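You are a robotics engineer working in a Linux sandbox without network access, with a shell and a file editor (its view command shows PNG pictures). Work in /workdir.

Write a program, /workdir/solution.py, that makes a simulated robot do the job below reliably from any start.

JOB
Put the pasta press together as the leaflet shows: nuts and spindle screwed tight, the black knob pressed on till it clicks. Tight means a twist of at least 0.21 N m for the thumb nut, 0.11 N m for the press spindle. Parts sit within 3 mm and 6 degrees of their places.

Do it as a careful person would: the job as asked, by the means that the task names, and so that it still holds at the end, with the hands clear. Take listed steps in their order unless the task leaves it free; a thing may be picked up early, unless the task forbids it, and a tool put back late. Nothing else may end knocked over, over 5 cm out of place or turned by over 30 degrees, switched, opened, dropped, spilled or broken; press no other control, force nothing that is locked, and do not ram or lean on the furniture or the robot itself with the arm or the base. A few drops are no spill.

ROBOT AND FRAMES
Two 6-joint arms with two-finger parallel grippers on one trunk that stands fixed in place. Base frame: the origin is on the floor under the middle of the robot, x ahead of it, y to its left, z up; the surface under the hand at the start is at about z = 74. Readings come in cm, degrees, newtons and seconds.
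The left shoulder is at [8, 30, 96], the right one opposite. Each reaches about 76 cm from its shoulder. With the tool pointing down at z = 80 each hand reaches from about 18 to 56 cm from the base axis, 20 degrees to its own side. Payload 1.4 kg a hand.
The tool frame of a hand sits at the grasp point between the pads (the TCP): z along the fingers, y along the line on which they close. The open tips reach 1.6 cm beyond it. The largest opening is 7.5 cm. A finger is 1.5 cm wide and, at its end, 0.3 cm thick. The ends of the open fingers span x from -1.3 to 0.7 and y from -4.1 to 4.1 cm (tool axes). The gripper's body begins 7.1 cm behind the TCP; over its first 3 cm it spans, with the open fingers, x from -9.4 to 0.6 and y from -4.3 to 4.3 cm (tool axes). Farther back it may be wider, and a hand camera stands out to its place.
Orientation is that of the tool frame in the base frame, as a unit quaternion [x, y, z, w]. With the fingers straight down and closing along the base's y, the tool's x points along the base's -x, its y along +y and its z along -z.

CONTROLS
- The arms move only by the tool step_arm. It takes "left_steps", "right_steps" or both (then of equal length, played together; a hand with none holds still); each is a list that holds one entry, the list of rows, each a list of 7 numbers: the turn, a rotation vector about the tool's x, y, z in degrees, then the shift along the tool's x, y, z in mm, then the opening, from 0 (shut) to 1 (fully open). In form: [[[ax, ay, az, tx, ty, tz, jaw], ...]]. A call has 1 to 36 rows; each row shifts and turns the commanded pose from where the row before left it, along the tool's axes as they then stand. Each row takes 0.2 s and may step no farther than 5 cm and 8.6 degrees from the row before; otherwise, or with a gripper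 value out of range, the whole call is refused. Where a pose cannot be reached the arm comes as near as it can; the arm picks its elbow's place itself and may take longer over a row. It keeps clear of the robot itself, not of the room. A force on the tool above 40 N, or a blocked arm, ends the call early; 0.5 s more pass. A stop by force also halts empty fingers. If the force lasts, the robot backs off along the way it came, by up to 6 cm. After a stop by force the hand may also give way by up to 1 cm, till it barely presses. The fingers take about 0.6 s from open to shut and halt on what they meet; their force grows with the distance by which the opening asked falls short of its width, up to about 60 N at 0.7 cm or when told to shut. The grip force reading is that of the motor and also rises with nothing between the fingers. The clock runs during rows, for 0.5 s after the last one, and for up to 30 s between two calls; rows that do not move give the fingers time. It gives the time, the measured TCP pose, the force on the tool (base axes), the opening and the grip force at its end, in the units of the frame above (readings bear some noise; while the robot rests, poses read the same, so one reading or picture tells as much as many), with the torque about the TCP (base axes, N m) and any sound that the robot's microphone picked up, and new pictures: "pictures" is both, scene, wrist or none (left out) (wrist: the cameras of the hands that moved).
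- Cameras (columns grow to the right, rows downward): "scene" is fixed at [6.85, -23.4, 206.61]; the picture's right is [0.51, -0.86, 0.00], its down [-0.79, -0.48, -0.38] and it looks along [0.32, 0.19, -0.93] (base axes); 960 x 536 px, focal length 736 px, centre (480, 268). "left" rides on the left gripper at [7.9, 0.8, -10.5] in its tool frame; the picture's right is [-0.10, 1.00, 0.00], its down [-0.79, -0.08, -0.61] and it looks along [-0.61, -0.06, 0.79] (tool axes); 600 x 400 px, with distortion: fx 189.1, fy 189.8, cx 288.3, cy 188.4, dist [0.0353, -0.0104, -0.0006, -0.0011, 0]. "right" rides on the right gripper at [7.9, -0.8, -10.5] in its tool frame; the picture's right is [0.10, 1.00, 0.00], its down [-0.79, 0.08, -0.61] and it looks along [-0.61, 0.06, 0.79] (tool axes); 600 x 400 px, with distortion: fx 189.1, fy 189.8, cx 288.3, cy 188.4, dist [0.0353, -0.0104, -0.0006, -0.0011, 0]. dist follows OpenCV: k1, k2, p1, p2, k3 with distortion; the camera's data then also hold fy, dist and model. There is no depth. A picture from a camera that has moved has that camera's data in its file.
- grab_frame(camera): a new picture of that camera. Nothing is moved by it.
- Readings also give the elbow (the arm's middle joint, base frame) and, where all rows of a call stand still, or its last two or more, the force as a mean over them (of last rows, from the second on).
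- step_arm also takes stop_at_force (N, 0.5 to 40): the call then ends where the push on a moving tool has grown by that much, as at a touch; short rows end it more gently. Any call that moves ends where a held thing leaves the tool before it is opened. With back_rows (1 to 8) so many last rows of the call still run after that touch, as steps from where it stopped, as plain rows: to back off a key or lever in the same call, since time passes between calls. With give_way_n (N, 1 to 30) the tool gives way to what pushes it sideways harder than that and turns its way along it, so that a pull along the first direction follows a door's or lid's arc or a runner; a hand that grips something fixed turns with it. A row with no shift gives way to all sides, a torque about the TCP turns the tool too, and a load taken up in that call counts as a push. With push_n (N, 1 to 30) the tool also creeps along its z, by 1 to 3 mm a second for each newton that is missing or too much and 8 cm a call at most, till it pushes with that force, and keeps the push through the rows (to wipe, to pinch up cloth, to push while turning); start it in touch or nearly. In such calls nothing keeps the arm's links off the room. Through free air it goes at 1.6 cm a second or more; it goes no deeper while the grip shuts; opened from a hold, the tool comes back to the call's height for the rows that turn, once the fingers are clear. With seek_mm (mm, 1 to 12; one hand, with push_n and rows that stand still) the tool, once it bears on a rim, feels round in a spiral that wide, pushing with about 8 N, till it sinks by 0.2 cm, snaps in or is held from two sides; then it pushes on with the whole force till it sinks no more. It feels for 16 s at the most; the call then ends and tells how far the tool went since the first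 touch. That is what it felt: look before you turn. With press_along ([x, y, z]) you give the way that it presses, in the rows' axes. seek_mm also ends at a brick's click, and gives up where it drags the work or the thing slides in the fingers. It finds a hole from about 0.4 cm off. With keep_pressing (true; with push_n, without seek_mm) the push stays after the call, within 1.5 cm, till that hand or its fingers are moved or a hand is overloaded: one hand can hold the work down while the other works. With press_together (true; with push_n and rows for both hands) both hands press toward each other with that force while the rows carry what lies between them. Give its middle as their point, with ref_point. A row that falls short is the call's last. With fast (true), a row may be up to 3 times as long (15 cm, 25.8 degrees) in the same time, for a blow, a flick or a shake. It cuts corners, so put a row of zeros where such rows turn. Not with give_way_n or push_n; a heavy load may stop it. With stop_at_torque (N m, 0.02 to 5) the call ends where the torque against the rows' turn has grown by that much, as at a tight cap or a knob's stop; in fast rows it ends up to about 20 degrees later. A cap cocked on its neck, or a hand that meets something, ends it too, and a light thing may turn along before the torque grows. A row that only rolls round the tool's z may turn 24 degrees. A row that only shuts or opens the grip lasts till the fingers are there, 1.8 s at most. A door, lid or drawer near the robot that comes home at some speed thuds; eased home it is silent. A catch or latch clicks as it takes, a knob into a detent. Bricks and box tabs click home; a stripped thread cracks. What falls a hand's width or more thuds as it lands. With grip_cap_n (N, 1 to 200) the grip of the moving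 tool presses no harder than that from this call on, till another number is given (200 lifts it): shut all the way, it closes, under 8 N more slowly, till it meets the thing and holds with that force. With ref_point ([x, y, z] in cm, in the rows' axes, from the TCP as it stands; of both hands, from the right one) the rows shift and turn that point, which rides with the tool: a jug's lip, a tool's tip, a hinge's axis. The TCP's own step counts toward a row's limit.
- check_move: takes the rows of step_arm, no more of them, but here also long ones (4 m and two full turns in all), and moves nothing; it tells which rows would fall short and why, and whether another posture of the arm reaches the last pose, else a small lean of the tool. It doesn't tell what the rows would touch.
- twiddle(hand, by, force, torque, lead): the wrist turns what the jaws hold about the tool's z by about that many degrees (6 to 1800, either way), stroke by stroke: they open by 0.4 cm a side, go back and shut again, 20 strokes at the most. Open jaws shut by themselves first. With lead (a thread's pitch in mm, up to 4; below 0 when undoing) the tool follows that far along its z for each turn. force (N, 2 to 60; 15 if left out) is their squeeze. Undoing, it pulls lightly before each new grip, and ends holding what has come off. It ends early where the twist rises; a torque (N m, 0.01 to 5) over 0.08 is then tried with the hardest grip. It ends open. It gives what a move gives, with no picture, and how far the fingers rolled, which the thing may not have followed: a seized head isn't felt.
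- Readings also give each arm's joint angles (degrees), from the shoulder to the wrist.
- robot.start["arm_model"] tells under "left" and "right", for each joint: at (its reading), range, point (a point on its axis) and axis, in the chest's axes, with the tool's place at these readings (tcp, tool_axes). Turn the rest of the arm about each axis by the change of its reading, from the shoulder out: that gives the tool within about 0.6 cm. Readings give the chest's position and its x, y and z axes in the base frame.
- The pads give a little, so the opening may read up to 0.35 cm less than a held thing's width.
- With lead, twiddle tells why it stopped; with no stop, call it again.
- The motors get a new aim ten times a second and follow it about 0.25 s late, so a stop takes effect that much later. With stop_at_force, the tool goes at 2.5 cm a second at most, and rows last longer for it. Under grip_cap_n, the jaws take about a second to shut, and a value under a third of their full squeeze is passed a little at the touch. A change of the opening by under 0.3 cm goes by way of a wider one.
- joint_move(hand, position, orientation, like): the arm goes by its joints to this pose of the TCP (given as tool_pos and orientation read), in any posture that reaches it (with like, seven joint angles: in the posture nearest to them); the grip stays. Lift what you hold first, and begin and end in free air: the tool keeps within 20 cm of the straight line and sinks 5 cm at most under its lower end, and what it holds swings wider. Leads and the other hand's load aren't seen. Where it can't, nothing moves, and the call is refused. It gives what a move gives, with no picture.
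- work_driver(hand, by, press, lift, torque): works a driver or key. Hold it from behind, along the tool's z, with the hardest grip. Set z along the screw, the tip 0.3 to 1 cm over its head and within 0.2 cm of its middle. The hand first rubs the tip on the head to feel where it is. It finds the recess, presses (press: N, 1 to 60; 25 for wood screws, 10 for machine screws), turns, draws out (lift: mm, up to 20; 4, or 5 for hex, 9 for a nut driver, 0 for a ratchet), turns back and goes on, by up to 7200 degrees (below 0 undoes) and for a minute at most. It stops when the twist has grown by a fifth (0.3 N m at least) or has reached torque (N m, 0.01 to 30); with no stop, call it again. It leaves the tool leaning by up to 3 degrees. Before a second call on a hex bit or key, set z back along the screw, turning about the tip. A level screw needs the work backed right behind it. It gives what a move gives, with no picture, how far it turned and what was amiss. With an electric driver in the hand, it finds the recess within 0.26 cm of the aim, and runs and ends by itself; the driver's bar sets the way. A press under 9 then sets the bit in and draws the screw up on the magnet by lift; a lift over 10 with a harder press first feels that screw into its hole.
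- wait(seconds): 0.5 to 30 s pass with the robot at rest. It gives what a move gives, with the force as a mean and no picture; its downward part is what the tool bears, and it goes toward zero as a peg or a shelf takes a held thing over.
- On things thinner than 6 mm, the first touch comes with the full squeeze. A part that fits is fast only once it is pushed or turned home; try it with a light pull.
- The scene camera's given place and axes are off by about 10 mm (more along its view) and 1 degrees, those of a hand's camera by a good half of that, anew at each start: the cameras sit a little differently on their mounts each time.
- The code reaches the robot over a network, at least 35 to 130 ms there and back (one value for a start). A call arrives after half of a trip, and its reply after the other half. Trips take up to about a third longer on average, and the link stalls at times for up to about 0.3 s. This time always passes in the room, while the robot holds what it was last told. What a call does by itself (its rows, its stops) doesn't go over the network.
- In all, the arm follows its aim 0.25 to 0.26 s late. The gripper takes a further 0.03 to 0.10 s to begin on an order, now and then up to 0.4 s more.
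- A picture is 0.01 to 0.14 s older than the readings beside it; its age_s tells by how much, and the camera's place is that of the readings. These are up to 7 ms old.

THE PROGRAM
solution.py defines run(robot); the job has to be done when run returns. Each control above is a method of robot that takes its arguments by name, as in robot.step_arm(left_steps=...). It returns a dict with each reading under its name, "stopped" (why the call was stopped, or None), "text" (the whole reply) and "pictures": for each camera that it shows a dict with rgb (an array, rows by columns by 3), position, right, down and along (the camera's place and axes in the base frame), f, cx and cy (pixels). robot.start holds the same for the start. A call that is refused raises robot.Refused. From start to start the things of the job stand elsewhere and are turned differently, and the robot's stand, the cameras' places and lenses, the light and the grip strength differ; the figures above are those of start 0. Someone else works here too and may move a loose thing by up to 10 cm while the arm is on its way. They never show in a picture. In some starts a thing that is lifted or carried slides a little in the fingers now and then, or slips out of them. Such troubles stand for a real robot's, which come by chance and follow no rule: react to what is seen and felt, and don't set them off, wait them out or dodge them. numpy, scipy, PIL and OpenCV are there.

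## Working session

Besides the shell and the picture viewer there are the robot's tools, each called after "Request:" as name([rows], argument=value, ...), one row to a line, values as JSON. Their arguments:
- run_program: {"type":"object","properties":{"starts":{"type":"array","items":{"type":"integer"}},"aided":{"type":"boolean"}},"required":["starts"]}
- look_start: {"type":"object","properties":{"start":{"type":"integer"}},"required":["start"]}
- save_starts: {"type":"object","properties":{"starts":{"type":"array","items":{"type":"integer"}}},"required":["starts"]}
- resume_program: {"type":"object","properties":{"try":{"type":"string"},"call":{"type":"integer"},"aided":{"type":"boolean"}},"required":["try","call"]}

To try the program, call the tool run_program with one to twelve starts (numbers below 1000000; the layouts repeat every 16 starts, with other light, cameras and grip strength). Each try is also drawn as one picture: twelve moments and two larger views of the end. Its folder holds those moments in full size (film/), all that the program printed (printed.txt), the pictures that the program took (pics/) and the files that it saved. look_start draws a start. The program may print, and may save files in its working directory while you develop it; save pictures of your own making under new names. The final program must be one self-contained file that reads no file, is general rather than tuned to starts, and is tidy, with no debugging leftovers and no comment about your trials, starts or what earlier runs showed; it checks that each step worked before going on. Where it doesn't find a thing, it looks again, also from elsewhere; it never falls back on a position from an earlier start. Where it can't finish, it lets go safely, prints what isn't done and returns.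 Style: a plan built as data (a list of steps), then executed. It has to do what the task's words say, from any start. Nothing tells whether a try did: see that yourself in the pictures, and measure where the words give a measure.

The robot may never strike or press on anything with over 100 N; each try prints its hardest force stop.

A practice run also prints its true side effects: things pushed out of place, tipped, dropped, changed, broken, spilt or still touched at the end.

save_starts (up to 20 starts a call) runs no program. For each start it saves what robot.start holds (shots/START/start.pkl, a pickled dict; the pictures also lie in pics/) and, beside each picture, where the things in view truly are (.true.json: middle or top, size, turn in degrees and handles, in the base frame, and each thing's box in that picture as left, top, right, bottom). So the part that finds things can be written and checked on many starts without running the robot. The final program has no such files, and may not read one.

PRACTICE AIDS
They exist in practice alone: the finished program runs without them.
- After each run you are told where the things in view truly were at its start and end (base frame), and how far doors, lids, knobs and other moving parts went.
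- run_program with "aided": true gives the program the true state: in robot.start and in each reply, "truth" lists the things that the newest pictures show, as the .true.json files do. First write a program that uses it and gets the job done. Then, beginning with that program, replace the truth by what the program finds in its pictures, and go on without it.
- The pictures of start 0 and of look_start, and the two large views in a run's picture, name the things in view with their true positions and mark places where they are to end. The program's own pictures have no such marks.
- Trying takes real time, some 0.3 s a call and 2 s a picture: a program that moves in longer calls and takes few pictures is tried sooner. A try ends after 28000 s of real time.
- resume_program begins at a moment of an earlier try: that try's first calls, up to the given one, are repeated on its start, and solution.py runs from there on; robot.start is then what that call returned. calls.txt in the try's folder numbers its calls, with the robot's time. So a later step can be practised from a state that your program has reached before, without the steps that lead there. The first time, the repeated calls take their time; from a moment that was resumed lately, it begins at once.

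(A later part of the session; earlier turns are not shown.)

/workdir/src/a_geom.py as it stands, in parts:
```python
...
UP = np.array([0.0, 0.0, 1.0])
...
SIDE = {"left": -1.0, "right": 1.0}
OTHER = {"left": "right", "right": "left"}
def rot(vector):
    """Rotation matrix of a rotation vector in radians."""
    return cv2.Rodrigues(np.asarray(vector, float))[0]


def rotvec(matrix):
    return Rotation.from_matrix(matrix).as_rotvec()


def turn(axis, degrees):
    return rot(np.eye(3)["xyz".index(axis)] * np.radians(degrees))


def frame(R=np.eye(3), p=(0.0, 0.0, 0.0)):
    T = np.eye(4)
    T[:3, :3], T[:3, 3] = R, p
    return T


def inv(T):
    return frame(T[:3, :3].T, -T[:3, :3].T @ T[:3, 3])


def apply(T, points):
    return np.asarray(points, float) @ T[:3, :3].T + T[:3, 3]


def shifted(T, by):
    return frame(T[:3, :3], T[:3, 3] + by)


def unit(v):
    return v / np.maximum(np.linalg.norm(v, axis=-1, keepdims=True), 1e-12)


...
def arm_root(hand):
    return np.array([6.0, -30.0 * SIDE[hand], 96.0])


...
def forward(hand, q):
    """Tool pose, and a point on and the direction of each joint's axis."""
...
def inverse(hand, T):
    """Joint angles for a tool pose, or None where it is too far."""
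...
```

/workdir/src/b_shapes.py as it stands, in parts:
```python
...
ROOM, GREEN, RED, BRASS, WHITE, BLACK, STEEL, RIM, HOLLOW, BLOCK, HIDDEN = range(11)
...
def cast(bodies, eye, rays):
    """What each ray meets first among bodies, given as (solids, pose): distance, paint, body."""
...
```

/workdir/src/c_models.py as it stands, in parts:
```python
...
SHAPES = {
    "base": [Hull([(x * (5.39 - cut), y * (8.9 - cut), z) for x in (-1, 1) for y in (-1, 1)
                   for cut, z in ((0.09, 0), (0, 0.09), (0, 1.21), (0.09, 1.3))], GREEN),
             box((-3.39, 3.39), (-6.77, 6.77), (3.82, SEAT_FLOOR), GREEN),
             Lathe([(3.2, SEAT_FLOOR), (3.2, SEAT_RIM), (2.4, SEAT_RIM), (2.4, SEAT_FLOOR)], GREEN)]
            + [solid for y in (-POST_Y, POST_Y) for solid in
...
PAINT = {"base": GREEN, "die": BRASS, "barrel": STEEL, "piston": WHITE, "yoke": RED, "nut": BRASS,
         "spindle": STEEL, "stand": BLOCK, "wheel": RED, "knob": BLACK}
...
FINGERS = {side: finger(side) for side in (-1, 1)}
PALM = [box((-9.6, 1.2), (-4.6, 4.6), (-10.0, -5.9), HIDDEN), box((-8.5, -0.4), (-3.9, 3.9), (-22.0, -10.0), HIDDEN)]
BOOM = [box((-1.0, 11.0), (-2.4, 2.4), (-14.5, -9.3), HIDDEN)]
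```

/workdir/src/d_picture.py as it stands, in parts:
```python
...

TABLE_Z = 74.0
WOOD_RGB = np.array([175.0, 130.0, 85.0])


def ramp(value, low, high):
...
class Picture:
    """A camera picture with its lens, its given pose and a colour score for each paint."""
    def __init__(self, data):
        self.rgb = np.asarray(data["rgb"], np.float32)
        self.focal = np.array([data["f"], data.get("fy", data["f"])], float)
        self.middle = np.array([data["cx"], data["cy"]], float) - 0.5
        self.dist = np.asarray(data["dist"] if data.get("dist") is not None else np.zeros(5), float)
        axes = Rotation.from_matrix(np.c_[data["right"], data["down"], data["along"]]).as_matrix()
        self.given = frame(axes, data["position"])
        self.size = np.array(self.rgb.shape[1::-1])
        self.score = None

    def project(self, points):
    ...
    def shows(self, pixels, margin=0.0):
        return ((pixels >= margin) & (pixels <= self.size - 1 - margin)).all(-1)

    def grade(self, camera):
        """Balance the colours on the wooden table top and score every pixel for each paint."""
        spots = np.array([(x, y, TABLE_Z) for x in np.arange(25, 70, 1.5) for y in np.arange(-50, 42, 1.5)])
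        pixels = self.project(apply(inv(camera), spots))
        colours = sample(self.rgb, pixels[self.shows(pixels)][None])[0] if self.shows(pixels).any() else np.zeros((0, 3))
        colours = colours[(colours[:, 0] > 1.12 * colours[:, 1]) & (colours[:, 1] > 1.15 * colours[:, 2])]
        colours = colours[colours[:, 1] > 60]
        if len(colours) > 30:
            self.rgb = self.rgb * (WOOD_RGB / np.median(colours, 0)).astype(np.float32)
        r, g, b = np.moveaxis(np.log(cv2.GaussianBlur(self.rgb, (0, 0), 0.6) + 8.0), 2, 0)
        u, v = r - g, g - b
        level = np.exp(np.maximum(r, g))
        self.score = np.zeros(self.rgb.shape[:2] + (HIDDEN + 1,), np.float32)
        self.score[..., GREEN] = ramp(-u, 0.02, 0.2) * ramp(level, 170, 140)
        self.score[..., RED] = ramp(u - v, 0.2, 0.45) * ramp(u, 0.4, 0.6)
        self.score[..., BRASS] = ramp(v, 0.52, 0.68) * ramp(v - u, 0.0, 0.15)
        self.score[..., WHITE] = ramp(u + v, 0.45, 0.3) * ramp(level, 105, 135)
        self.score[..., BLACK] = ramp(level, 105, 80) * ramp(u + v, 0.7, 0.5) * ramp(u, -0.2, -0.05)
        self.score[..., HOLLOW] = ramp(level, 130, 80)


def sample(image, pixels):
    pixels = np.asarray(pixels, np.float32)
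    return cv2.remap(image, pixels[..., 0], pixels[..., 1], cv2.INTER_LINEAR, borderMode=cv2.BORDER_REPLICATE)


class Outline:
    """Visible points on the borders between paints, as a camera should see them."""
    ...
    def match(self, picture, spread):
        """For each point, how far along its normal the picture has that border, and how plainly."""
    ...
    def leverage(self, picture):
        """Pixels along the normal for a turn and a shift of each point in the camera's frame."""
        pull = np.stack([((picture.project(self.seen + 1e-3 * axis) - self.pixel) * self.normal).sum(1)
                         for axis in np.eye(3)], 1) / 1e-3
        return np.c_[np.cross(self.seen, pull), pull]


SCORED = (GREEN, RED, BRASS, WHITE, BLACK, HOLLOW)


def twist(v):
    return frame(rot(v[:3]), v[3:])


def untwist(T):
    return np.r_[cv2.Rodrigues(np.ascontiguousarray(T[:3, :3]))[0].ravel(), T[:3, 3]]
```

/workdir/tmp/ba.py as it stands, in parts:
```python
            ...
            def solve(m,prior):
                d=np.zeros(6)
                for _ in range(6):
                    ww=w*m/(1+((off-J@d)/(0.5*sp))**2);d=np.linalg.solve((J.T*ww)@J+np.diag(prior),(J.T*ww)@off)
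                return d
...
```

View /workdir/tmp/a.png

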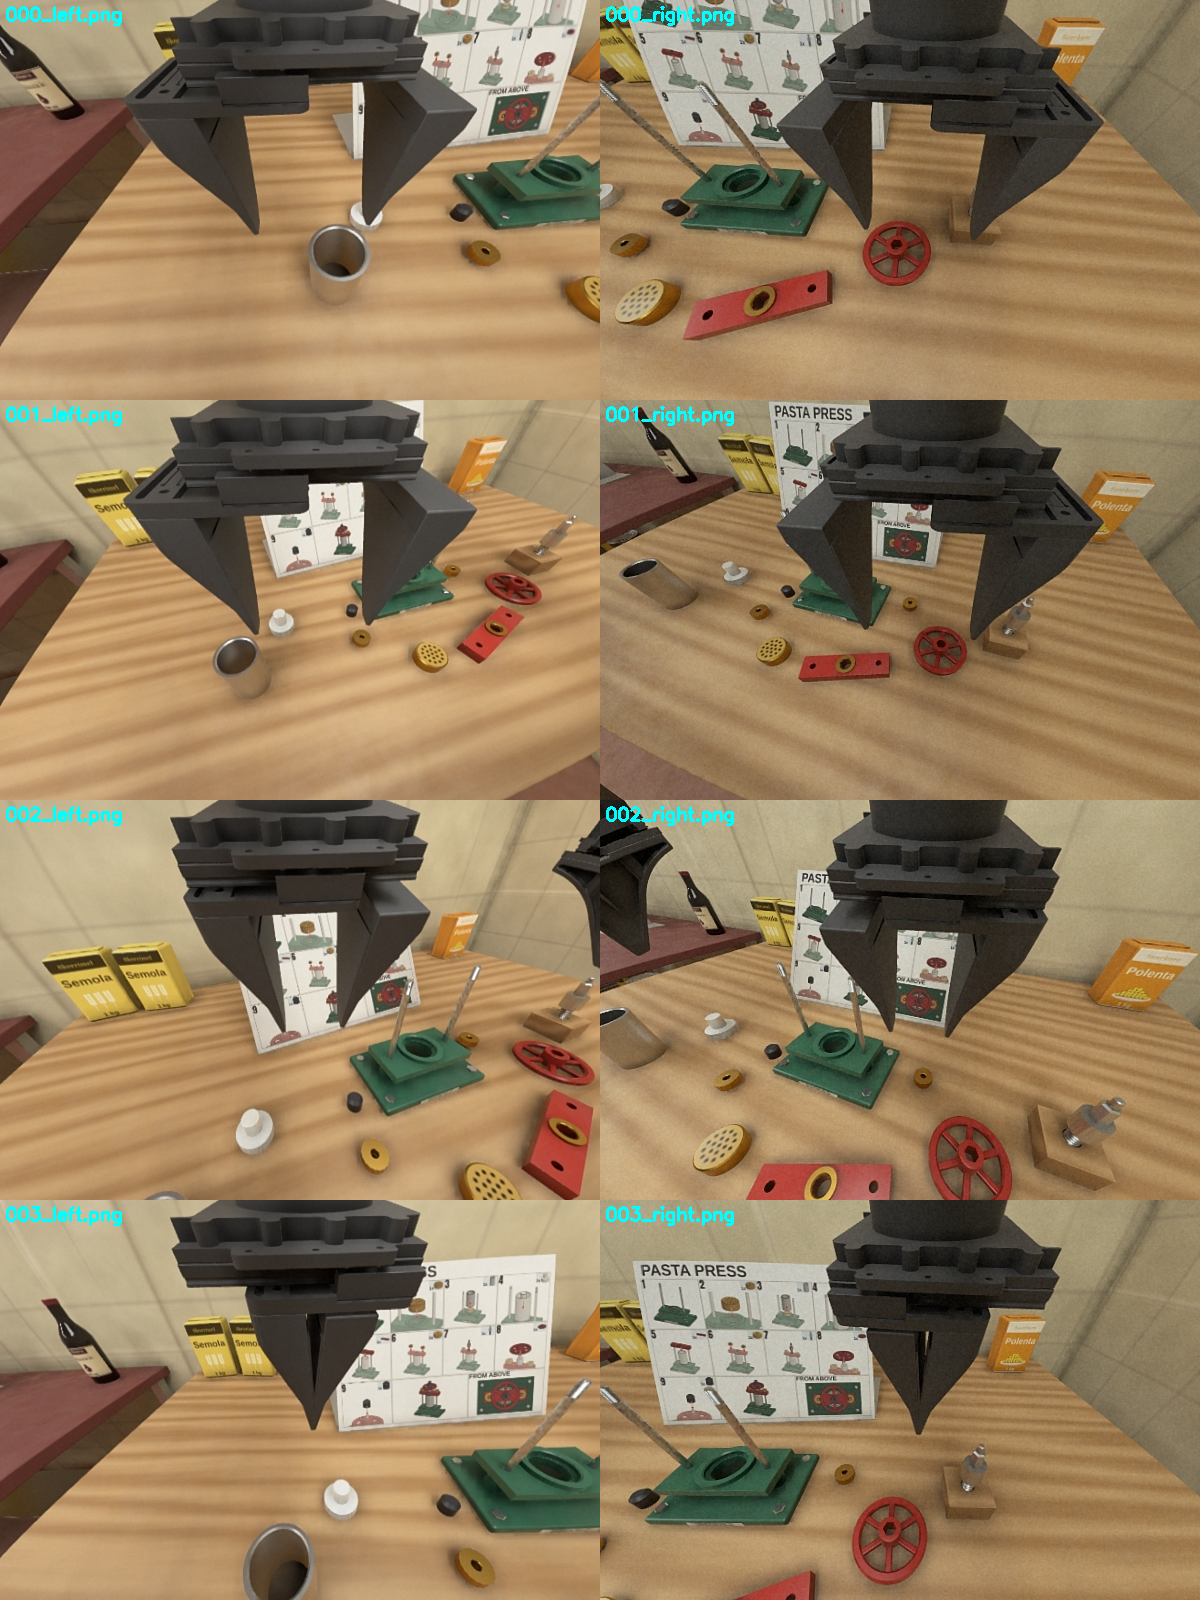

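```bash
cd /workdir && python - <<'E'
import re
g=open('src/a_geom.py').read()
g=g.replace('''def unit(v):''','''def twist(v):
    """The pose that a small turn v[:3] and shift v[3:] lead to."""
    return frame(rot(v[:3]), v[3:])


def untwist(T):
    return np.r_[rotvec(T[:3, :3]), T[:3, 3]]


def adjoint(T):
    """Carries a small turn and shift from the frame T into the frame that T is given in."""
    A = np.zeros((6, 6))
    A[:3, :3] = A[3:, 3:] = T[:3, :3]
    A[3:, :3] = np.cross(T[:3, 3], T[:3, :3].T).T
    return A


def unit(v):''')
open('src/a_geom.py','w').write(g)
p=open('src/d_picture.py').read()
p=p[:p.index('\n\nSCORED = ')]
p=p.replace('''TABLE_Z = 74.0
WOOD_RGB = np.array([175.0, 130.0, 85.0])
''','''WOOD_RGB = np.array([175.0, 130.0, 85.0])
SCORED = (GREEN, RED, BRASS, WHITE, BLACK, HOLLOW)
''')
p=p.replace('''        spots = np.array([(x, y, TABLE_Z) for x in np.arange(25, 70, 1.5) for y in np.arange(-50, 42, 1.5)])
        pixels = self.project(apply(inv(camera), spots))''','''        spots = np.array([(x, y, TABLE_Z) for x in np.arange(25, 70, 1.5) for y in np.arange(-50, 42, 1.5)])
        pixels = self.project(apply(inv(self.given), spots))''').replace('def grade(self, camera):','def grade(self):').replace('        self.score = None\n','        self.grade()\n').replace('WOOD_RGB = np','TABLE_Z = 74.0\nWOOD_RGB = np',1)
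open('src/d_picture.py','w').write(p)
E
cat > src/e_world.py <<'E'
from d_picture import *  # build:drop


def variances(degrees, cm):
    return np.r_[np.radians(np.broadcast_to(degrees, 3)), np.broadcast_to(cm, 3)] ** 2


class Link:
    """A frame whose pose on its parent is known only as well as the world's covariance says."""

    def __init__(self, world, parent=None, variance=np.zeros(6)):
        self.world, self.parent, self.local = world, parent, np.eye(4)
        self.slot = slice(len(world.cov), len(world.cov) + len(variance))
        world.cov = np.pad(world.cov, (0, len(variance)))
        world.cov[self.slot, self.slot] = np.diag(variance)
        world.links.append(self)

    @property
    def pose(self):
        return self.local if self.parent is None else self.parent.pose @ self.local

    def own_jacobian(self):
        return adjoint(self.pose)

    def jacobian(self):
        J = np.zeros((6, len(self.world.cov))) if self.parent is None else self.parent.jacobian()
        J[:, self.slot] = self.own_jacobian()
        return J

    def nudge(self, change, undo=False):
        self.local = self.local @ (inv(twist(change)) if undo else twist(change))

    def loosen(self, degrees, cm, keep=1.0):
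        cov = self.world.cov
        cov[self.slot] *= keep
        cov[:, self.slot] *= keep
        cov[self.slot, self.slot] += np.diag(variances(degrees, cm))

    def put(self, pose, degrees, cm, parent=None):
        self.parent, self.local = parent, pose if parent is None else inv(parent.pose) @ pose
        self.loosen(degrees, cm, keep=0.0)


class Thing(Link):
    """A part of the press, its base or the spindle's stand."""

    def __init__(self, world, name):
        super().__init__(world)
        self.name, self.kind = name, name.split()[-1]
        self.solids = SHAPES[self.kind]
        self.known = self.fitted = False


class Arm(Link):
    """An arm with the errors of its readings: joint offsets, and a tilt and shift of the shoulder."""

    def __init__(self, world, hand):
        super().__init__(world, world.trunk, np.r_[np.radians([2.2] * 6 + [0.8] * 2), [1.2] * 3] ** 2)
        self.hand, self.errors = hand, np.zeros(11)
        self.tool = Link(world, self, variances(0.3, 0.15))
        self.camera = Link(world, self.tool, variances(0.5, 0.35))
        self.read, self.joints, self.opening = np.eye(4), None, 0.0

    def shoulder(self):
        root = frame(p=arm_root(self.hand))
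        return root @ twist(np.insert(self.errors[6:], 2, 0.0)) @ inv(root)

    def nudge(self, change, undo=False):
        self.errors = self.errors + (-change if undo else change)
        true, self.points, self.axes = forward(self.hand, self.joints + np.degrees(self.errors[:6]))
        self.local = self.shoulder() @ true @ inv(forward(self.hand, self.joints)[0]) @ self.read

    def own_jacobian(self):
        joints = np.c_[self.axes, np.cross(self.points, self.axes)].T
        root = np.delete(adjoint(frame(p=arm_root(self.hand))), 2, axis=1)
        return adjoint(self.parent.pose @ self.shoulder()) @ np.c_[joints, root]

    def follow(self, read, joints, opening):
        """Take over a new reading. What was learnt of the joints' play fades as they move."""
        travel = np.inf if self.joints is None else np.abs(joints - self.joints).sum()
        self.read, self.joints, self.opening = read, joints, opening
        self.nudge(0.0)
        keep = np.exp(-travel / 60.0) * (0.85 if travel > 0.25 else 0.995)
        self.tool.local = twist(untwist(self.tool.local) * np.exp(-travel / 60.0))
        self.tool.loosen(0.3 * np.sqrt(1 - keep ** 2), 0.15 * np.sqrt(1 - keep ** 2), keep)

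    def joints_for(self, pose):
        """The joint readings at which the tool truly has this pose, or None if it is too far."""
        q = inverse(self.hand, inv(self.parent.pose @ self.shoulder()) @ pose @ inv(self.tool.local))
        return None if q is None else q - np.degrees(self.errors[:6])

    def fingers(self):
        return [(FINGERS[side], self.tool.pose @ frame(p=(0, side * self.opening / 2, 0))) for side in (-1, 1)]


class View:
    """A hand's picture, the reading that goes with it, and what fitting it to the world gave."""

    def __init__(self, arm, data):
        self.arm, self.picture = arm, Picture(data)
        self.reading = (arm.read, arm.joints, arm.opening)
        self.camera, self.support = arm.camera.pose, {}


class World:
    """Where everything is, in the frame of the press's base, kept by a Kalman filter on outlines."""

    def __init__(self, names):
        self.cov, self.links = np.zeros((0, 0)), []
        self.trunk = Link(self)
        self.trunk.local = frame(p=-TABLE_Z * UP)
        self.arms = {hand: Arm(self, hand) for hand in SIDE}
        self.things = {name: Thing(self, name) for name in names}
        self.random = np.random.default_rng(0)

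    def known(self):
        return [thing for thing in self.things.values() if thing.known]

    def nudge(self, change, undo=False):
        for link in self.links:
            link.nudge(change[link.slot], undo)

    def scene(self, arm):
        """The bodies before a hand's camera, and the links of those whose outlines are fitted."""
        other = self.arms[OTHER[arm.hand]]
        bodies = [(thing.solids, thing.pose) for thing in self.known()] + arm.fingers()
        bodies += [(PALM, arm.tool.pose), (PALM + BOOM, other.tool.pose)] + other.fingers()
        return bodies, self.known() + [arm.tool] * 2

    def settle(self, view, change, ignored):
        """Pull the outlines onto the picture from a first guess; the world is left as it was."""
        camera, picture, size = view.arm.camera, view.picture, len(self.cov)
        widest = 8.0
        while True:
            self.nudge(change)
            bodies, links = self.scene(view.arm)
            outline = Outline(picture, camera.pose, bodies, range(len(links)))
            relative = [adjoint(inv(camera.pose)) @ (link.jacobian() - camera.jacobian()) for link in links]
            self.nudge(change, undo=True)
            groups = [(links[i], relative[i], outline.body == i) for i in np.unique(outline.body)]
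            lever = outline.leverage(picture)
            A = np.zeros((len(lever), size))
            for _, J, own in groups:
                A[own] = lever[own] @ J
            spread = np.minimum(np.sqrt((A @ self.cov * A).sum(1) + 0.6), widest)
            offset, quality = outline.match(picture, spread)
            trust = (quality > 0.1) * np.minimum(quality / 0.5, 1) * np.where(outline.clear, 1.0, 0.4)
            bias = np.c_[0.15 * outline.normal, np.full(len(lever), 0.25)]
            wanted, error = offset + A @ change, offset
            for scale in (1.0, 0.6, 0.45):
                H, g = np.zeros((size, size)), np.zeros(size)
                weight = trust / (1 + (error / (scale * spread)) ** 2) / (0.3 * spread ** 2 + 0.1)
                for link, J, own in groups:
                    if link not in ignored and np.mean(trust[own] > 0) > 0.3:
                        L, B, w = np.c_[lever[own], wanted[own]], bias[own], weight[own]
                        M = L.T * w @ L - L.T * w @ B @ np.linalg.solve(B.T * w @ B + np.eye(3), B.T * w @ L)
                        H += J.T @ M[:6, :6] @ J
                        g += J.T @ M[:6, 6]
                cov = np.linalg.solve(np.eye(size) + self.cov @ H, self.cov)
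                change = cov @ g
                error = wanted - A @ change
            if widest <= 0.8:
                break
            widest = max(0.8, spread.max() * (0.85 if np.abs(error - offset).max() > 0.5 * spread.max() else 0.5))
        agrees = (quality > 0.1) & (np.abs(error) < 1.0)
        support = {link: (0, 0) for link in links}
        for link, _, own in groups:
            support[link] = (support[link][0] + agrees[own].sum(), support[link][1] + own.sum())
        return change, (cov + cov.T) / 2, support

    def fit(self, view, guess=None, tries=1):
        """Learn from a view. Things whose outlines it does not bear out have no say."""
        guess = np.zeros(len(self.cov)) if guess is None else guess
        starts = [guess] + list(guess + self.random.multivariate_normal(0 * guess, self.cov, tries - 1, check_valid="ignore"))
        results = [self.settle(view, start, ()) for start in starts]
        change, cov, support = max(results, key=lambda result: sum(good for good, _ in result[2].values()))
        doubted = [link for link, (good, seen) in support.items() if 0 < good < 0.4 * seen]
        if doubted:
            change, cov, support = self.settle(view, change, doubted)
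        self.nudge(change)
        self.cov, view.camera, view.support = cov, view.arm.camera.pose, support
E
cat > src/f_find.py <<'E'
from e_world import *  # build:drop

TILE = 8.0


def evidence(picture, pixels, outline, width):
    """How much the picture looks like each outline point's border at these pixels, from 0 to 1."""
    def at(image, offset, *channel):
        cell = np.clip(np.rint(pixels + offset).astype(int), 0, picture.size - 1)
        return image[(cell[..., 1], cell[..., 0], *channel)]

    out, aside = width * outline.normal, width * outline.normal[:, ::-1] * [1, -1]
    painted = np.isin(outline.inner, SCORED) & (outline.inner != HOLLOW)
    result = np.maximum(at(picture.score, -out, outline.inner) - at(picture.score, out, outline.inner), 0)
    if not painted.all():
        jump, ripple = (np.abs(at(picture.rgb, d) - at(picture.rgb, -d)).sum(-1) for d in (out, aside))
        result = np.where(painted, result, np.maximum(jump - ripple, 0) / (jump + 25.0))
    return result


def taken_pixels(world, view):
    """Which pixels, at a quarter of the size, show the hand or a thing that is known already."""
    picture, tool = view.picture, view.camera @ inv(view.arm.camera.local)
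    bodies = [(thing.solids, thing.pose) for thing in world.known()] + [(PALM, tool)]
    bodies += [(FINGERS[side], tool @ frame(p=(0, side * view.reading[2] / 2, 0))) for side in (-1, 1)]
    grid = np.stack(np.meshgrid(*(np.arange(1.5, n + 2, 4) for n in picture.size)), -1)
    rays = picture.rays(grid.reshape(-1, 2)) @ view.camera[:3, :3].T
    return (cast(bodies, view.camera[:3, 3], rays)[2] >= 0).reshape(grid.shape[:2])


def scan(world, view, kind, rests, width=1.6):
    """Slide a thing's outline over the table in each of its resting poses: (score, pose), best first."""
    picture, to_camera, taken = view.picture, inv(view.camera), taken_pixels(world, view)
    free = ~cv2.resize(taken.astype(np.uint8), None, fx=4, fy=4)[:picture.size[1], :picture.size[0]].astype(bool)
    paint = cv2.blur(picture.score[..., PAINT[kind]] * free, (7, 7))
    tiles = apply(world.trunk.pose, [(x, y, 0) for x in np.arange(20, 78, TILE) for y in np.arange(-52, 53, TILE)])
    found = []
    for tile in tiles * [1, 1, 0]:
        step = 1.3 * width * max(apply(to_camera, tile)[2], 12.0) / picture.focal[0]
        line = np.arange(-0.55 * TILE, 0.55 * TILE, step)
        grid = np.stack(np.meshgrid(line, line, 0.0), -1).reshape(-1, 3)
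        for rest in rests:
            marks = apply(to_camera, tile + grid + apply(rest, MARK[kind]))
            pixels = picture.project(marks)
            likely = (marks[:, 2] > 5) & (np.linalg.norm(marks, axis=1) < 55) & picture.shows(pixels, 3)
            if PAINT[kind] in SCORED:
                likely &= sample(paint, pixels[None])[0] > 0.25
            if not likely.any():
                continue
            middle = grid[likely].mean(0)
            shifts, pose = grid[likely] - middle, shifted(rest, tile + middle)
            outline = Outline(picture, view.camera, [(SHAPES[kind], pose)], [0])
            if len(outline.body) < 12:
                continue
            outline.keep(slice(None, None, 1 + len(outline.body) // 90))
            seen = outline.seen + (shifts @ view.camera[:3, :3])[:, None]
            pixels = picture.project(seen.reshape(-1, 3)).reshape(len(shifts), -1, 2)
            cell = np.clip(pixels.astype(int), 0, picture.size - 1)
            visible = picture.shows(pixels, 2) & free[cell[..., 1], cell[..., 0]]
            score = (evidence(picture, pixels, outline, width) * visible).mean(1) / np.maximum(visible.mean(1), 0.75)
            found.append((score.max(), shifted(pose, shifts[score.argmax()])))
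    best = []
    for score, pose in sorted(found, key=lambda entry: -entry[0]):
        if all(np.linalg.norm(pose[:3, 3] - other[:3, 3]) > 2.0 for _, other in best):
            best.append((score, pose))
    return best


def turned(rest, period, step):
    return [frame(turn("z", yaw)) @ rest for yaw in np.arange(-period / 2, period / 2, step)] or [rest]
E
cat >> src/c_models.py <<'E'
MARK = {"base": (0, 0, 3.5), "die": (0, 0, 1), "barrel": (0, 0, 6), "piston": (0, 0, 1.5), "yoke": (0, 3.2, 1), "nut": (0, 0, 0.8),
        "spindle": (0, 0, 7), "stand": (0, 0, 2), "wheel": (0, 0, 0.8), "knob": (0, 0, 1)}
E
cat > tmp/dev.py <<'E'
import sys,pickle,time; sys.path.insert(0,'/workdir/src')
from f_find import *
np.set_printoptions(precision=2,suppress=True,linewidth=220)
NAMES={'pasta die':'die','press barrel':'barrel','press piston':'piston','press yoke':'yoke','hand wheel':'wheel','thumb nut':'nut','press spindle':'spindle','spindle knob':'knob'}
BASE=np.array([50,-5,74.])
ALL=['base','yoke','wheel','die','piston','barrel','spindle','stand','knob','left nut','right nut']
def reading(r,h): return frame(Rotation.from_quat(r[h+'_orientation']).as_matrix(), r[h+'_tool_pos'])
def follow(w,r):
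    for h,a in w.arms.items(): a.follow(reading(r,h),np.delete(r[h+'_joint angles'],2),r[h+'_opening'])
def truth_bodies(log):
    th={}
    for r in log:
        for t in r.get('truth',[]):
            if t['name'] in NAMES: th[(NAMES[t['name']],*t['centre'][:2])]=frame(turn('z',t['yaw']+90),np.r_[t['centre'][:2],t['foot_top_z'][0]]-BASE)
    out=[(k[0],v) for k,v in th.items()]
    out+=[('stand',frame(np.eye(3),(*v[:2,3],0))) for k,v in out if k=='spindle']
    return out
def draw(pic,o,off=None,q=None,k=3,flip=True):
    im=cv2.resize(np.clip(pic.rgb,0,255).astype(np.uint8)[...,::-1],None,fx=k,fy=k,interpolation=cv2.INTER_CUBIC).copy()
    for i,p in enumerate(o.pixel):
        c=(0,255,0) if q is None or (q[i]>0.1 and abs(off[i])<1) else (255,255,0) if q[i]>0.1 else (255,0,255)
        cv2.circle(im,tuple(int(v) for v in ((p+.5)*k-.5)*16),12,c,-1,cv2.LINE_AA,4)
    return np.ascontiguousarray(im[::-1,::-1]) if flip else im
def overlay(w,v,k=3):
    b,l=w.scene(v.arm);o=Outline(v.picture,v.arm.camera.pose,b,range(len(l)));off,q=o.match(v.picture,np.full(len(o.body),1.0));return draw(v.picture,o,off,q,k)
E
cat > tmp/t8.py <<'E'
from dev import *
for st in sys.argv[1:]:
    log=pickle.load(open(f'runs/005_start{st}/log.pkl','rb'))
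    w=World(ALL);follow(w,log[0])
    for h,a in w.arms.items(): a.camera.local=inv(a.read)@Picture(log[0]['pictures'][h]).given
    out=[]
    for r in log:
        follow(w,r)
        for h,a in w.arms.items():
            v=View(a,r['pictures'][h]);t=time.time()
            c=scan(w,v,'base',turned(np.eye(4),180,10),4.0)
            out.append(f"{c[0][0]:.2f}{c[0][1][:2,3].round(0)}{np.degrees(rotvec(c[0][1][:3,:3]))[2]:.0f}" if c else '-')
    print(st,*out,round(time.time()-t,1))
E
export OMP_NUM_THREADS=1; python tmp/t8.py 17 18 20 22 24 25 26 27 28 29 30 31
```

```text
17 0.75[50. -7.]0 0.68[50. -5.]0 0.31[ 45. -10.]30 0.23[50.  3.]10 0.62[50. -6.]0 0.65[51. -4.]0 0.63[49. -7.]0 0.63[50. -5.]0 2.6
18 0.69[52. -9.]0 0.60[50. -5.]0 0.23[ 52. -17.]0 0.25[44. -8.]-90 0.54[50. -7.]0 0.51[50. -4.]0 0.79[51. -8.]0 0.60[50. -5.]0 1.6
20 0.40[47. -2.]10 0.67[51. -4.]0 0.26[45. -1.]0 0.26[45.  2.]-30 0.36[49. -2.]0 0.56[51. -4.]0 0.39[44.  1.]-80 0.60[50. -4.]0 1.8
22 0.61[53. -7.]0 0.57[51. -5.]0 0.14[45. -8.]30 0.19[46. -3.]-10 0.55[52. -8.]0 0.60[52. -3.]0 0.63[53. -8.]0 0.61[52. -4.]0 2.1
24 0.70[52. -8.]0 0.62[50. -3.]0 0.29[ 51. -10.]0 0.29[48. -3.]0 0.56[51. -6.]0 0.57[50. -4.]0 0.62[48. -4.]-90 0.57[49. -4.]0 2.1
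25 0.56[52. -6.]0 0.65[52. -4.]0 0.21[ 53. -11.]0 0.26[47. -7.]-90 0.59[53. -6.]0 0.61[52. -3.]0 0.68[53. -6.]0 0.59[52. -4.]0 2.7
26 0.52[48. -6.]0 0.59[51. -5.]0 0.21[40. -7.]20 0.22[45. -7.]80 0.41[48. -3.]0 0.50[51. -4.]0 0.51[44. -1.]-90 0.45[51. -5.]0 3.8
27 0.55[49. -5.]0 0.63[49. -4.]0 0.28[50. -9.]0 0.35[49. -4.]0 0.47[52. -5.]0 0.40[50. -4.]10 0.62[50. -4.]0 0.53[49. -4.]0 1.8
28 0.69[50. -6.]0 0.40[50. -7.]-10 0.29[45. -8.]30 0.24[ 44. -10.]-90 0.51[51. -5.]0 0.35[51. -5.]0 0.59[50. -6.]0 0.39[50. -7.]-10 2.9
29 0.52[52.  1.]0 0.71[49.  1.]0 0.28[48. 10.]30 0.47[49.  1.]10 0.51[52. -0.]0 0.53[49.  1.]0 0.60[53.  0.]0 0.60[48.  0.]0 2.0
30 0.44[51. -3.]10 0.62[52. -3.]0 0.23[45.  0.]-90 0.30[47. -6.]-90 0.50[52. -5.]0 0.56[52. -3.]0 0.54[52. -4.]0 0.56[52. -3.]0 2.5
31 0.60[49. -6.]0 0.54[50. -5.]0 0.28[45. -9.]30 0.25[46. -7.]-90 0.54[50. -5.]0 0.59[52. -4.]0 0.52[46. -2.]-90 0.46[51. -5.]0 2.2
```

```bash
cd /workdir && python - <<'E'
s=open('src/f_find.py').read()
s=s.replace('''    painted = np.isin(outline.inner, SCORED) & (outline.inner != HOLLOW)
    result = np.maximum(at(picture.score, -out, outline.inner) - at(picture.score, out, outline.inner), 0)
    if not painted.all():
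        jump, ripple = (np.abs(at(picture.rgb, d) - at(picture.rgb, -d)).sum(-1) for d in (out, aside))
        result = np.where(painted, result, np.maximum(jump - ripple, 0) / (jump + 25.0))
    return result
''','''    if paint in SCORED:
        return np.maximum(at(picture.score, -out, paint) - at(picture.score, out, paint), 0)
    jump, ripple = (np.abs(at(picture.rgb, d) - at(picture.rgb, -d)).sum(-1) for d in (out, aside))
    return np.maximum(jump - ripple, 0) / (jump + 25.0)
''').replace('def evidence(picture, pixels, outline, width)','def evidence(picture, pixels, outline, paint, width)').replace('evidence(picture, pixels, outline, width) *','evidence(picture, pixels, outline, PAINT[kind], width) *')
s=s.replace('''            if len(outline.body) < 12:
''','''            if PAINT[kind] in SCORED:
                outline.keep(outline.inner == PAINT[kind])
            if len(outline.body) < 12 or not picture.shows(outline.pixel, 7).all():
''')
s+='''

def find_base(world, views):
    """Tie each arm to the press's base. Returns whether both have seen it."""
    base = world.things["base"]
    for hand in ("right", "left"):
        arm, found, base.known = world.arms[hand], [], False
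        for view in views:
            if view.arm is arm and not arm.tied:
                world.recall(view)
                found += [(score, view, inv(view.camera) @ pose)
                          for score, pose in scan(world, view, "base", turned(np.eye(4), 180, 10), 4.0)[:1]]
        base.known = True
        for _, view, seen in sorted(found, key=lambda entry: -entry[0]):
            world.recall(view)
            if not world.arms[OTHER[hand]].tied:
                world.trunk.put(inv(view.camera @ seen) @ world.trunk.pose, (0.2, 0.2, 10), (8, 8, 0.5))
            arm.tied = world.fit(view, world.guess(view, base, seen), tries=3, need=base)
            if arm.tied:
                break
    return all(arm.tied for arm in world.arms.values())


def find_thing(world, views, thing, rests):
    """Look for a thing on the table, and take the first place that the views bear out."""
    thing.known = False
    found = [(score, view, pose) for view in views for score, pose in scan(world, view, thing.kind, rests)[:3]]
    for score, view, pose in sorted(found, key=lambda entry: -entry[0])[:6]:
        thing.known = True
        thing.put(pose, (0, 0, 5), (0.4, 0.4, 0))
        world.recall(view)
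        if score > 0.2 and world.fit(view, need=thing):
            thing.debug = (round(float(score), 2), [round(float(s), 2) for s, _, p in sorted(found, key=lambda entry: -entry[0]) if np.linalg.norm(p[:3, 3] - pose[:3, 3]) > 3][:1], view.support[thing])  # build:drop
            return True
        thing.known = False
    return False
'''
open('src/f_find.py','w').write(s)
s=open('src/e_world.py').read()
s=s[:s.index('    def fit(self')]+'''    def fit(self, view, guess=None, tries=1, need=None):
        """Learn from a view, unless it fails to show the needed thing. What it does not bear out has no say."""
        guess = np.zeros(len(self.cov)) if guess is None else guess
        starts = [guess] + [self.random.multivariate_normal(guess, 0.3 * self.cov, check_valid="ignore") for _ in range(tries - 1)]
        results = [self.settle(view, start, ()) for start in starts]
        change, cov, support = max(results, key=lambda result: sum(good for good, _ in result[2].values()))
        doubted = [link for link, (good, seen) in support.items() if 0 < good < 0.4 * seen]
        if doubted:
            change, cov, support = self.settle(view, change, doubted)
        view.support = support
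        if need is not None and not view.confirms(need):
            return False
        self.nudge(change)
        self.cov, view.camera = cov, view.arm.camera.pose
        return True

    def guess(self, view, thing, seen):
        """The likeliest change that puts a thing about where it was seen, in the camera's frame."""
        camera = view.arm.camera
        J = adjoint(inv(thing.pose)) @ (thing.jacobian() - camera.jacobian())
        miss = untwist(inv(thing.pose) @ camera.pose @ seen)
        return self.cov @ J.T @ np.linalg.solve(J @ self.cov @ J.T + np.diag(variances(4.0, 0.4)), miss)

    def recall(self, view):
        """Set an arm to the reading at which a view was taken."""
        view.arm.follow(*view.reading)
        view.camera = view.arm.camera.pose
'''
s=s.replace('''        self.camera, self.support = arm.camera.pose, {}
''','''        self.camera, self.support = arm.camera.pose, {}

    def confirms(self, thing):
        good, seen = self.support.get(thing, (0, 0))
        return good >= max(10, 0.55 * seen)
''').replace("self.hand, self.errors = hand, np.zeros(11)","self.hand, self.errors, self.tied = hand, np.zeros(11), False")
open('src/e_world.py','w').write(s)
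E
cat > tmp/t8.py <<'E'
from dev import *
def survey(log,verbose=True):
    w=World(ALL);follow(w,log[0]);t=time.time()
    for h,a in w.arms.items(): a.camera.local=inv(a.read)@Picture(log[0]['pictures'][h]).given;a.nominal=a.camera.local
    views=[]
    for r in log:
        follow(w,r);views+=[View(a,r['pictures'][h]) for h,a in w.arms.items()]
    ok=find_base(w,views[:2]+views[4:6]);t1=time.time()
    for v in views: w.recall(v);w.fit(v)
    print(st,ok,[ '%d/%d'%v.support[w.things['base']] for v in views])
    for n in ALL[1:]:
        th=w.things[n]
        if not find_thing(w,views[2:],th,turned(np.eye(4),TURN_PERIOD.get(th.kind,0),8)): print('  MISSED',n)
    t2=time.time()
    for v in views: w.recall(v);w.fit(v)
    print('  t',round(t1-t,1),round(t2-t1,1),round(time.time()-t2,1),[ '%d/%d'%v.support[v.arm.tool] for v in views])
    return w,views
if __name__=='__main__':
  for st in sys.argv[1:]:
    log=pickle.load(open(f'runs/005_start{st}/log.pkl','rb'))
    w,views=survey(log)
    tb=truth_bodies(log)
    for th in w.known()[1:]:
        e=min([th.pose[:2,3]-P[:2,3]+[0,5*(st=='29')] for k,P in tb if k==th.kind],key=np.linalg.norm)
        print('   ',th.name,e,th.debug[:2],'%d/%d'%th.debug[2])
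E
export OMP_NUM_THREADS=1; (python tmp/t8.py 17 18 >tmp/o1 2>&1 &  python tmp/t8.py 20 29 >tmp/o2 2>&1; wait; cat tmp/o1 tmp/o2)
```

```text
17 True ['124/180', '232/290', '75/141', '108/147', '262/321', '260/336', '158/210', '235/298']
  t 11.8 53.5 3.5 ['171/171', '151/154', '165/170', '150/157', '168/180', '153/167', '68/88', '62/84']
    yoke [-0.75  0.1 ] (0.55, [0.46]) 119/127
    wheel [-0.71 -0.34] (0.91, [0.32]) 274/278
    die [-0.62  0.18] (0.83, [0.42]) 44/52
    piston [-0.36  0.27] (0.97, [0.58]) 51/53
    barrel [-0.51  0.41] (0.45, [0.43]) 135/168
    spindle [27.69 58.26] (0.42, [0.41]) 33/51
    stand [21.92 22.36] (0.49, [0.49]) 42/56
    knob [-0.4  0.1] (0.75, [0.65]) 29/30
    left nut [-0.53 -0.16] (0.97, [0.85]) 39/39
    right nut [-0.51  0.15] (0.95, [0.35]) 28/33
18 True ['117/184', '211/254', '43/85', '94/132', '236/319', '245/320', '153/209', '236/300']
  t 8.2 46.6 1.6 ['157/160', '147/150', '147/158', '145/153', '140/161', '143/159', '58/88', '67/85']
    yoke [-0.45 -0.08] (0.71, [0.36]) 145/158
    wheel [-0.21 -0.45] (0.91, [0.28]) 196/208
    die [-0.27  0.16] (0.84, [0.33]) 35/51
    piston [0.18 0.23] (0.93, [0.7]) 50/58
    barrel [ 37.8  -10.21] (0.44, [0.51]) 31/39
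    spindle [29.89 31.07] (0.39, [0.35]) 25/40
    stand [29.84 21.83] (0.45, [0.49]) 31/40
    knob [0.01 0.15] (0.7, [0.6]) 30/30
    left nut [-0.35 -0.28] (0.9, [0.81]) 45/45
    right nut [ 0.17 -0.05] (0.84, [0.13]) 27/33
20 True ['149/244', '203/244', '108/158', '125/149', '228/305', '267/331', '186/269', '230/291']
  t 9.3 49.9 3.3 ['143/144', '160/170', '138/141', '159/165', '105/137', '145/182', '52/80', '67/94']
    yoke [-0.54 -0.2 ] (0.76, [0.39]) 146/156
    wheel [-0.31 -0.36] (0.93, [0.28]) 197/201
    die [-0.75  0.33] (0.89, [0.37]) 39/51
    piston [-0.4   0.67] (0.86, [0.54]) 42/50
    barrel [ 25.14 -19.33] (0.53, [0.5]) 22/36
    spindle [25.85 69.84] (0.4, [0.37]) 29/43
    stand [22.45 35.67] (0.5, [0.54]) 24/37
    knob [-0.11  0.47] (0.62, [0.53]) 27/27
    left nut [-0.27 -0.34] (0.9, [0.89]) 45/45
    right nut [-0.27  0.38] (0.89, [0.17]) 36/42
29 True ['206/282', '214/279', '106/164', '94/115', '253/327', '247/310', '230/305', '189/253']
  t 8.5 45.1 2.1 ['133/139', '144/144', '137/138', '142/148', '134/147', '137/145', '64/79', '66/83']
    yoke [-0.66 -0.18] (0.71, [0.31]) 139/170
    wheel [-0.74 -0.36] (0.92, [0.26]) 212/228
    die [-0.02  0.01] (0.95, [0.45]) 39/53
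    piston [-0.07  0.03] (0.96, [0.38]) 45/50
    barrel [0.36 0.18] (0.56, [0.45]) 125/139
    spindle [27.51 14.43] (0.47, [0.42]) 31/39
    stand [25.85 24.93] (0.46, [0.44]) 33/46
    knob [ 0.36 -0.09] (0.66, [0.69]) 27/27
    left nut [-0.47 -0.47] (0.9, [0.88]) 40/43
    right nut [ 0.11 -0.19] (0.94, [0.23]) 22/25
```

```bash
cd /workdir && cat > tmp/t9.py <<'E'
from dev import *
import json,glob
for st in (17,18,20,22,29):
    log=pickle.load(open(f'runs/005_start{st}/log.pkl','rb'))
    a={t['name']:t for t in log[0]['truth']}
    b={t['name']:t for f in glob.glob(f'shots/{st-16}/pics/*.true.json') for t in json.load(open(f))['things']}
    print(st,[(n[-5:],*(np.subtract(a[n]['centre'],b[n]['centre']).round(1).tolist()),a[n]['yaw']-b[n]['yaw']) for n in a if n in b and 'nut' not in n])
E
python tmp/t9.py
```

```text
17 [('a die', 0.0, 0.0, 0.0, 0.0), ('arrel', 0.0, 0.0, 0.0, 0.0), ('iston', 0.0, 0.0, 0.0, 0.0), (' yoke', 0.0, 0.0, 0.0, 0.0), ('wheel', 0.0, 0.0, 0.0, 0.0), (' knob', 0.0, 0.0, 0.0, 0.0)]
18 [('a die', 0.0, 0.0, 0.0, 0.0), ('arrel', 0.0, 0.0, 0.0, 0.0), ('iston', 0.0, 0.0, 0.0, 0.0), (' yoke', 0.0, 0.0, 0.0, 0.0), ('wheel', 0.0, 0.0, 0.0, 0.0), (' knob', 0.0, 0.0, 0.0, 0.0)]
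20 [('a die', 0.0, 0.0, 0.0, 0.0), ('arrel', 0.0, 0.0, 0.0, 0.0), ('iston', 0.0, 0.0, 0.0, 0.0), (' yoke', 0.0, 0.0, 0.0, 0.0), ('wheel', 0.0, 0.0, 0.0, 0.0), (' knob', 0.0, 0.0, 0.0, 0.0), ('aflet', 0.0, 0.0, 0.0, 0.0)]
22 [('a die', 0.0, 0.0, 0.0, 0.0), ('arrel', 0.0, 0.0, 0.0, 0.0), ('iston', 0.0, 0.0, 0.0, 0.0), (' yoke', 0.0, 0.0, 0.0, 0.0), ('wheel', 0.0, 0.0, 0.0, 0.0), (' knob', 0.0, 0.0, 0.0, 0.0), ('aflet', 0.0, 0.0, 0.0, 0.0)]
29 [('a die', 0.0, 0.0, 0.0, 0.0), ('arrel', 0.0, 0.0, 0.0, 0.0), ('iston', 0.0, 0.0, 0.0, 0.0), (' yoke', 0.0, 0.0, 0.0, 0.0), ('wheel', 0.0, 0.0, 0.0, 0.0), ('indle', 0.0, 0.0, 0.0, 0.0), (' knob', 0.0, 0.0, 0.0, 0.0)]
```

```bash
cd /workdir && cat > tmp/t9.py <<'E'
from dev import *
st=sys.argv[1]
log=pickle.load(open(f'runs/005_start{st}/log.pkl','rb'))
w=World(ALL);follow(w,log[0]);t=time.time()
for h,a in w.arms.items(): a.camera.local=inv(a.read)@Picture(log[0]['pictures'][h]).given;a.nominal=a.camera.local
views=[]
for r in log:
    follow(w,r);views+=[View(a,r['pictures'][h]) for h,a in w.arms.items()]
ok=find_base(w,views[:2]+views[4:6])
for v in views: w.recall(v);w.fit(v)
ims=[]
for i in (0,4,5,7):
    v=views[i];w.recall(v);w.fit(v);im=overlay(w,v,4)
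    c=(v.picture.size-v.picture.project(apply(inv(v.camera),[[0,0,6]]))[0])*4
    ims.append(cv2.getRectSubPix(im,(900,700),tuple(map(float,c))))
cv2.imwrite('tmp/a.png',np.vstack([np.hstack(ims[:2]),np.hstack(ims[2:])]))
print(inv(w.trunk.pose)[:3,3],[ (np.degrees(a.errors[:8]),a.errors[8:]) for a in w.arms.values()])
print({k:v for k,v in log[0]['pictures']['left'].items() if k!='rgb'})
E
export OMP_NUM_THREADS=1;python tmp/t9.py 17
```

```text
[52.06 -6.66 74.04] [(array([-0.67,  1.67, -1.71, -1.64,  0.33,  0.45,  0.59, -0.05]), array([-0.74, -0.46,  0.4 ])), (array([-4.41,  0.86,  0.63,  0.65, -1.24, -0.31, -1.01, -0.37]), array([0.76, 0.5 , 0.5 ]))]
{'position': array([31.8 , 30.7 , 99.04]), 'right': array([0.11, 0.99, 0.01]), 'down': array([ 0.79, -0.09,  0.61]), 'along': array([ 0.61, -0.06, -0.79]), 'f': 189.1, 'cx': 288.3, 'cy': 188.4, 'fy': 189.8, 'dist': array([ 0.04, -0.01, -0.  , -0.  ,  0.  ]), 'model': 'radial', 'age_s': 0.043}
```

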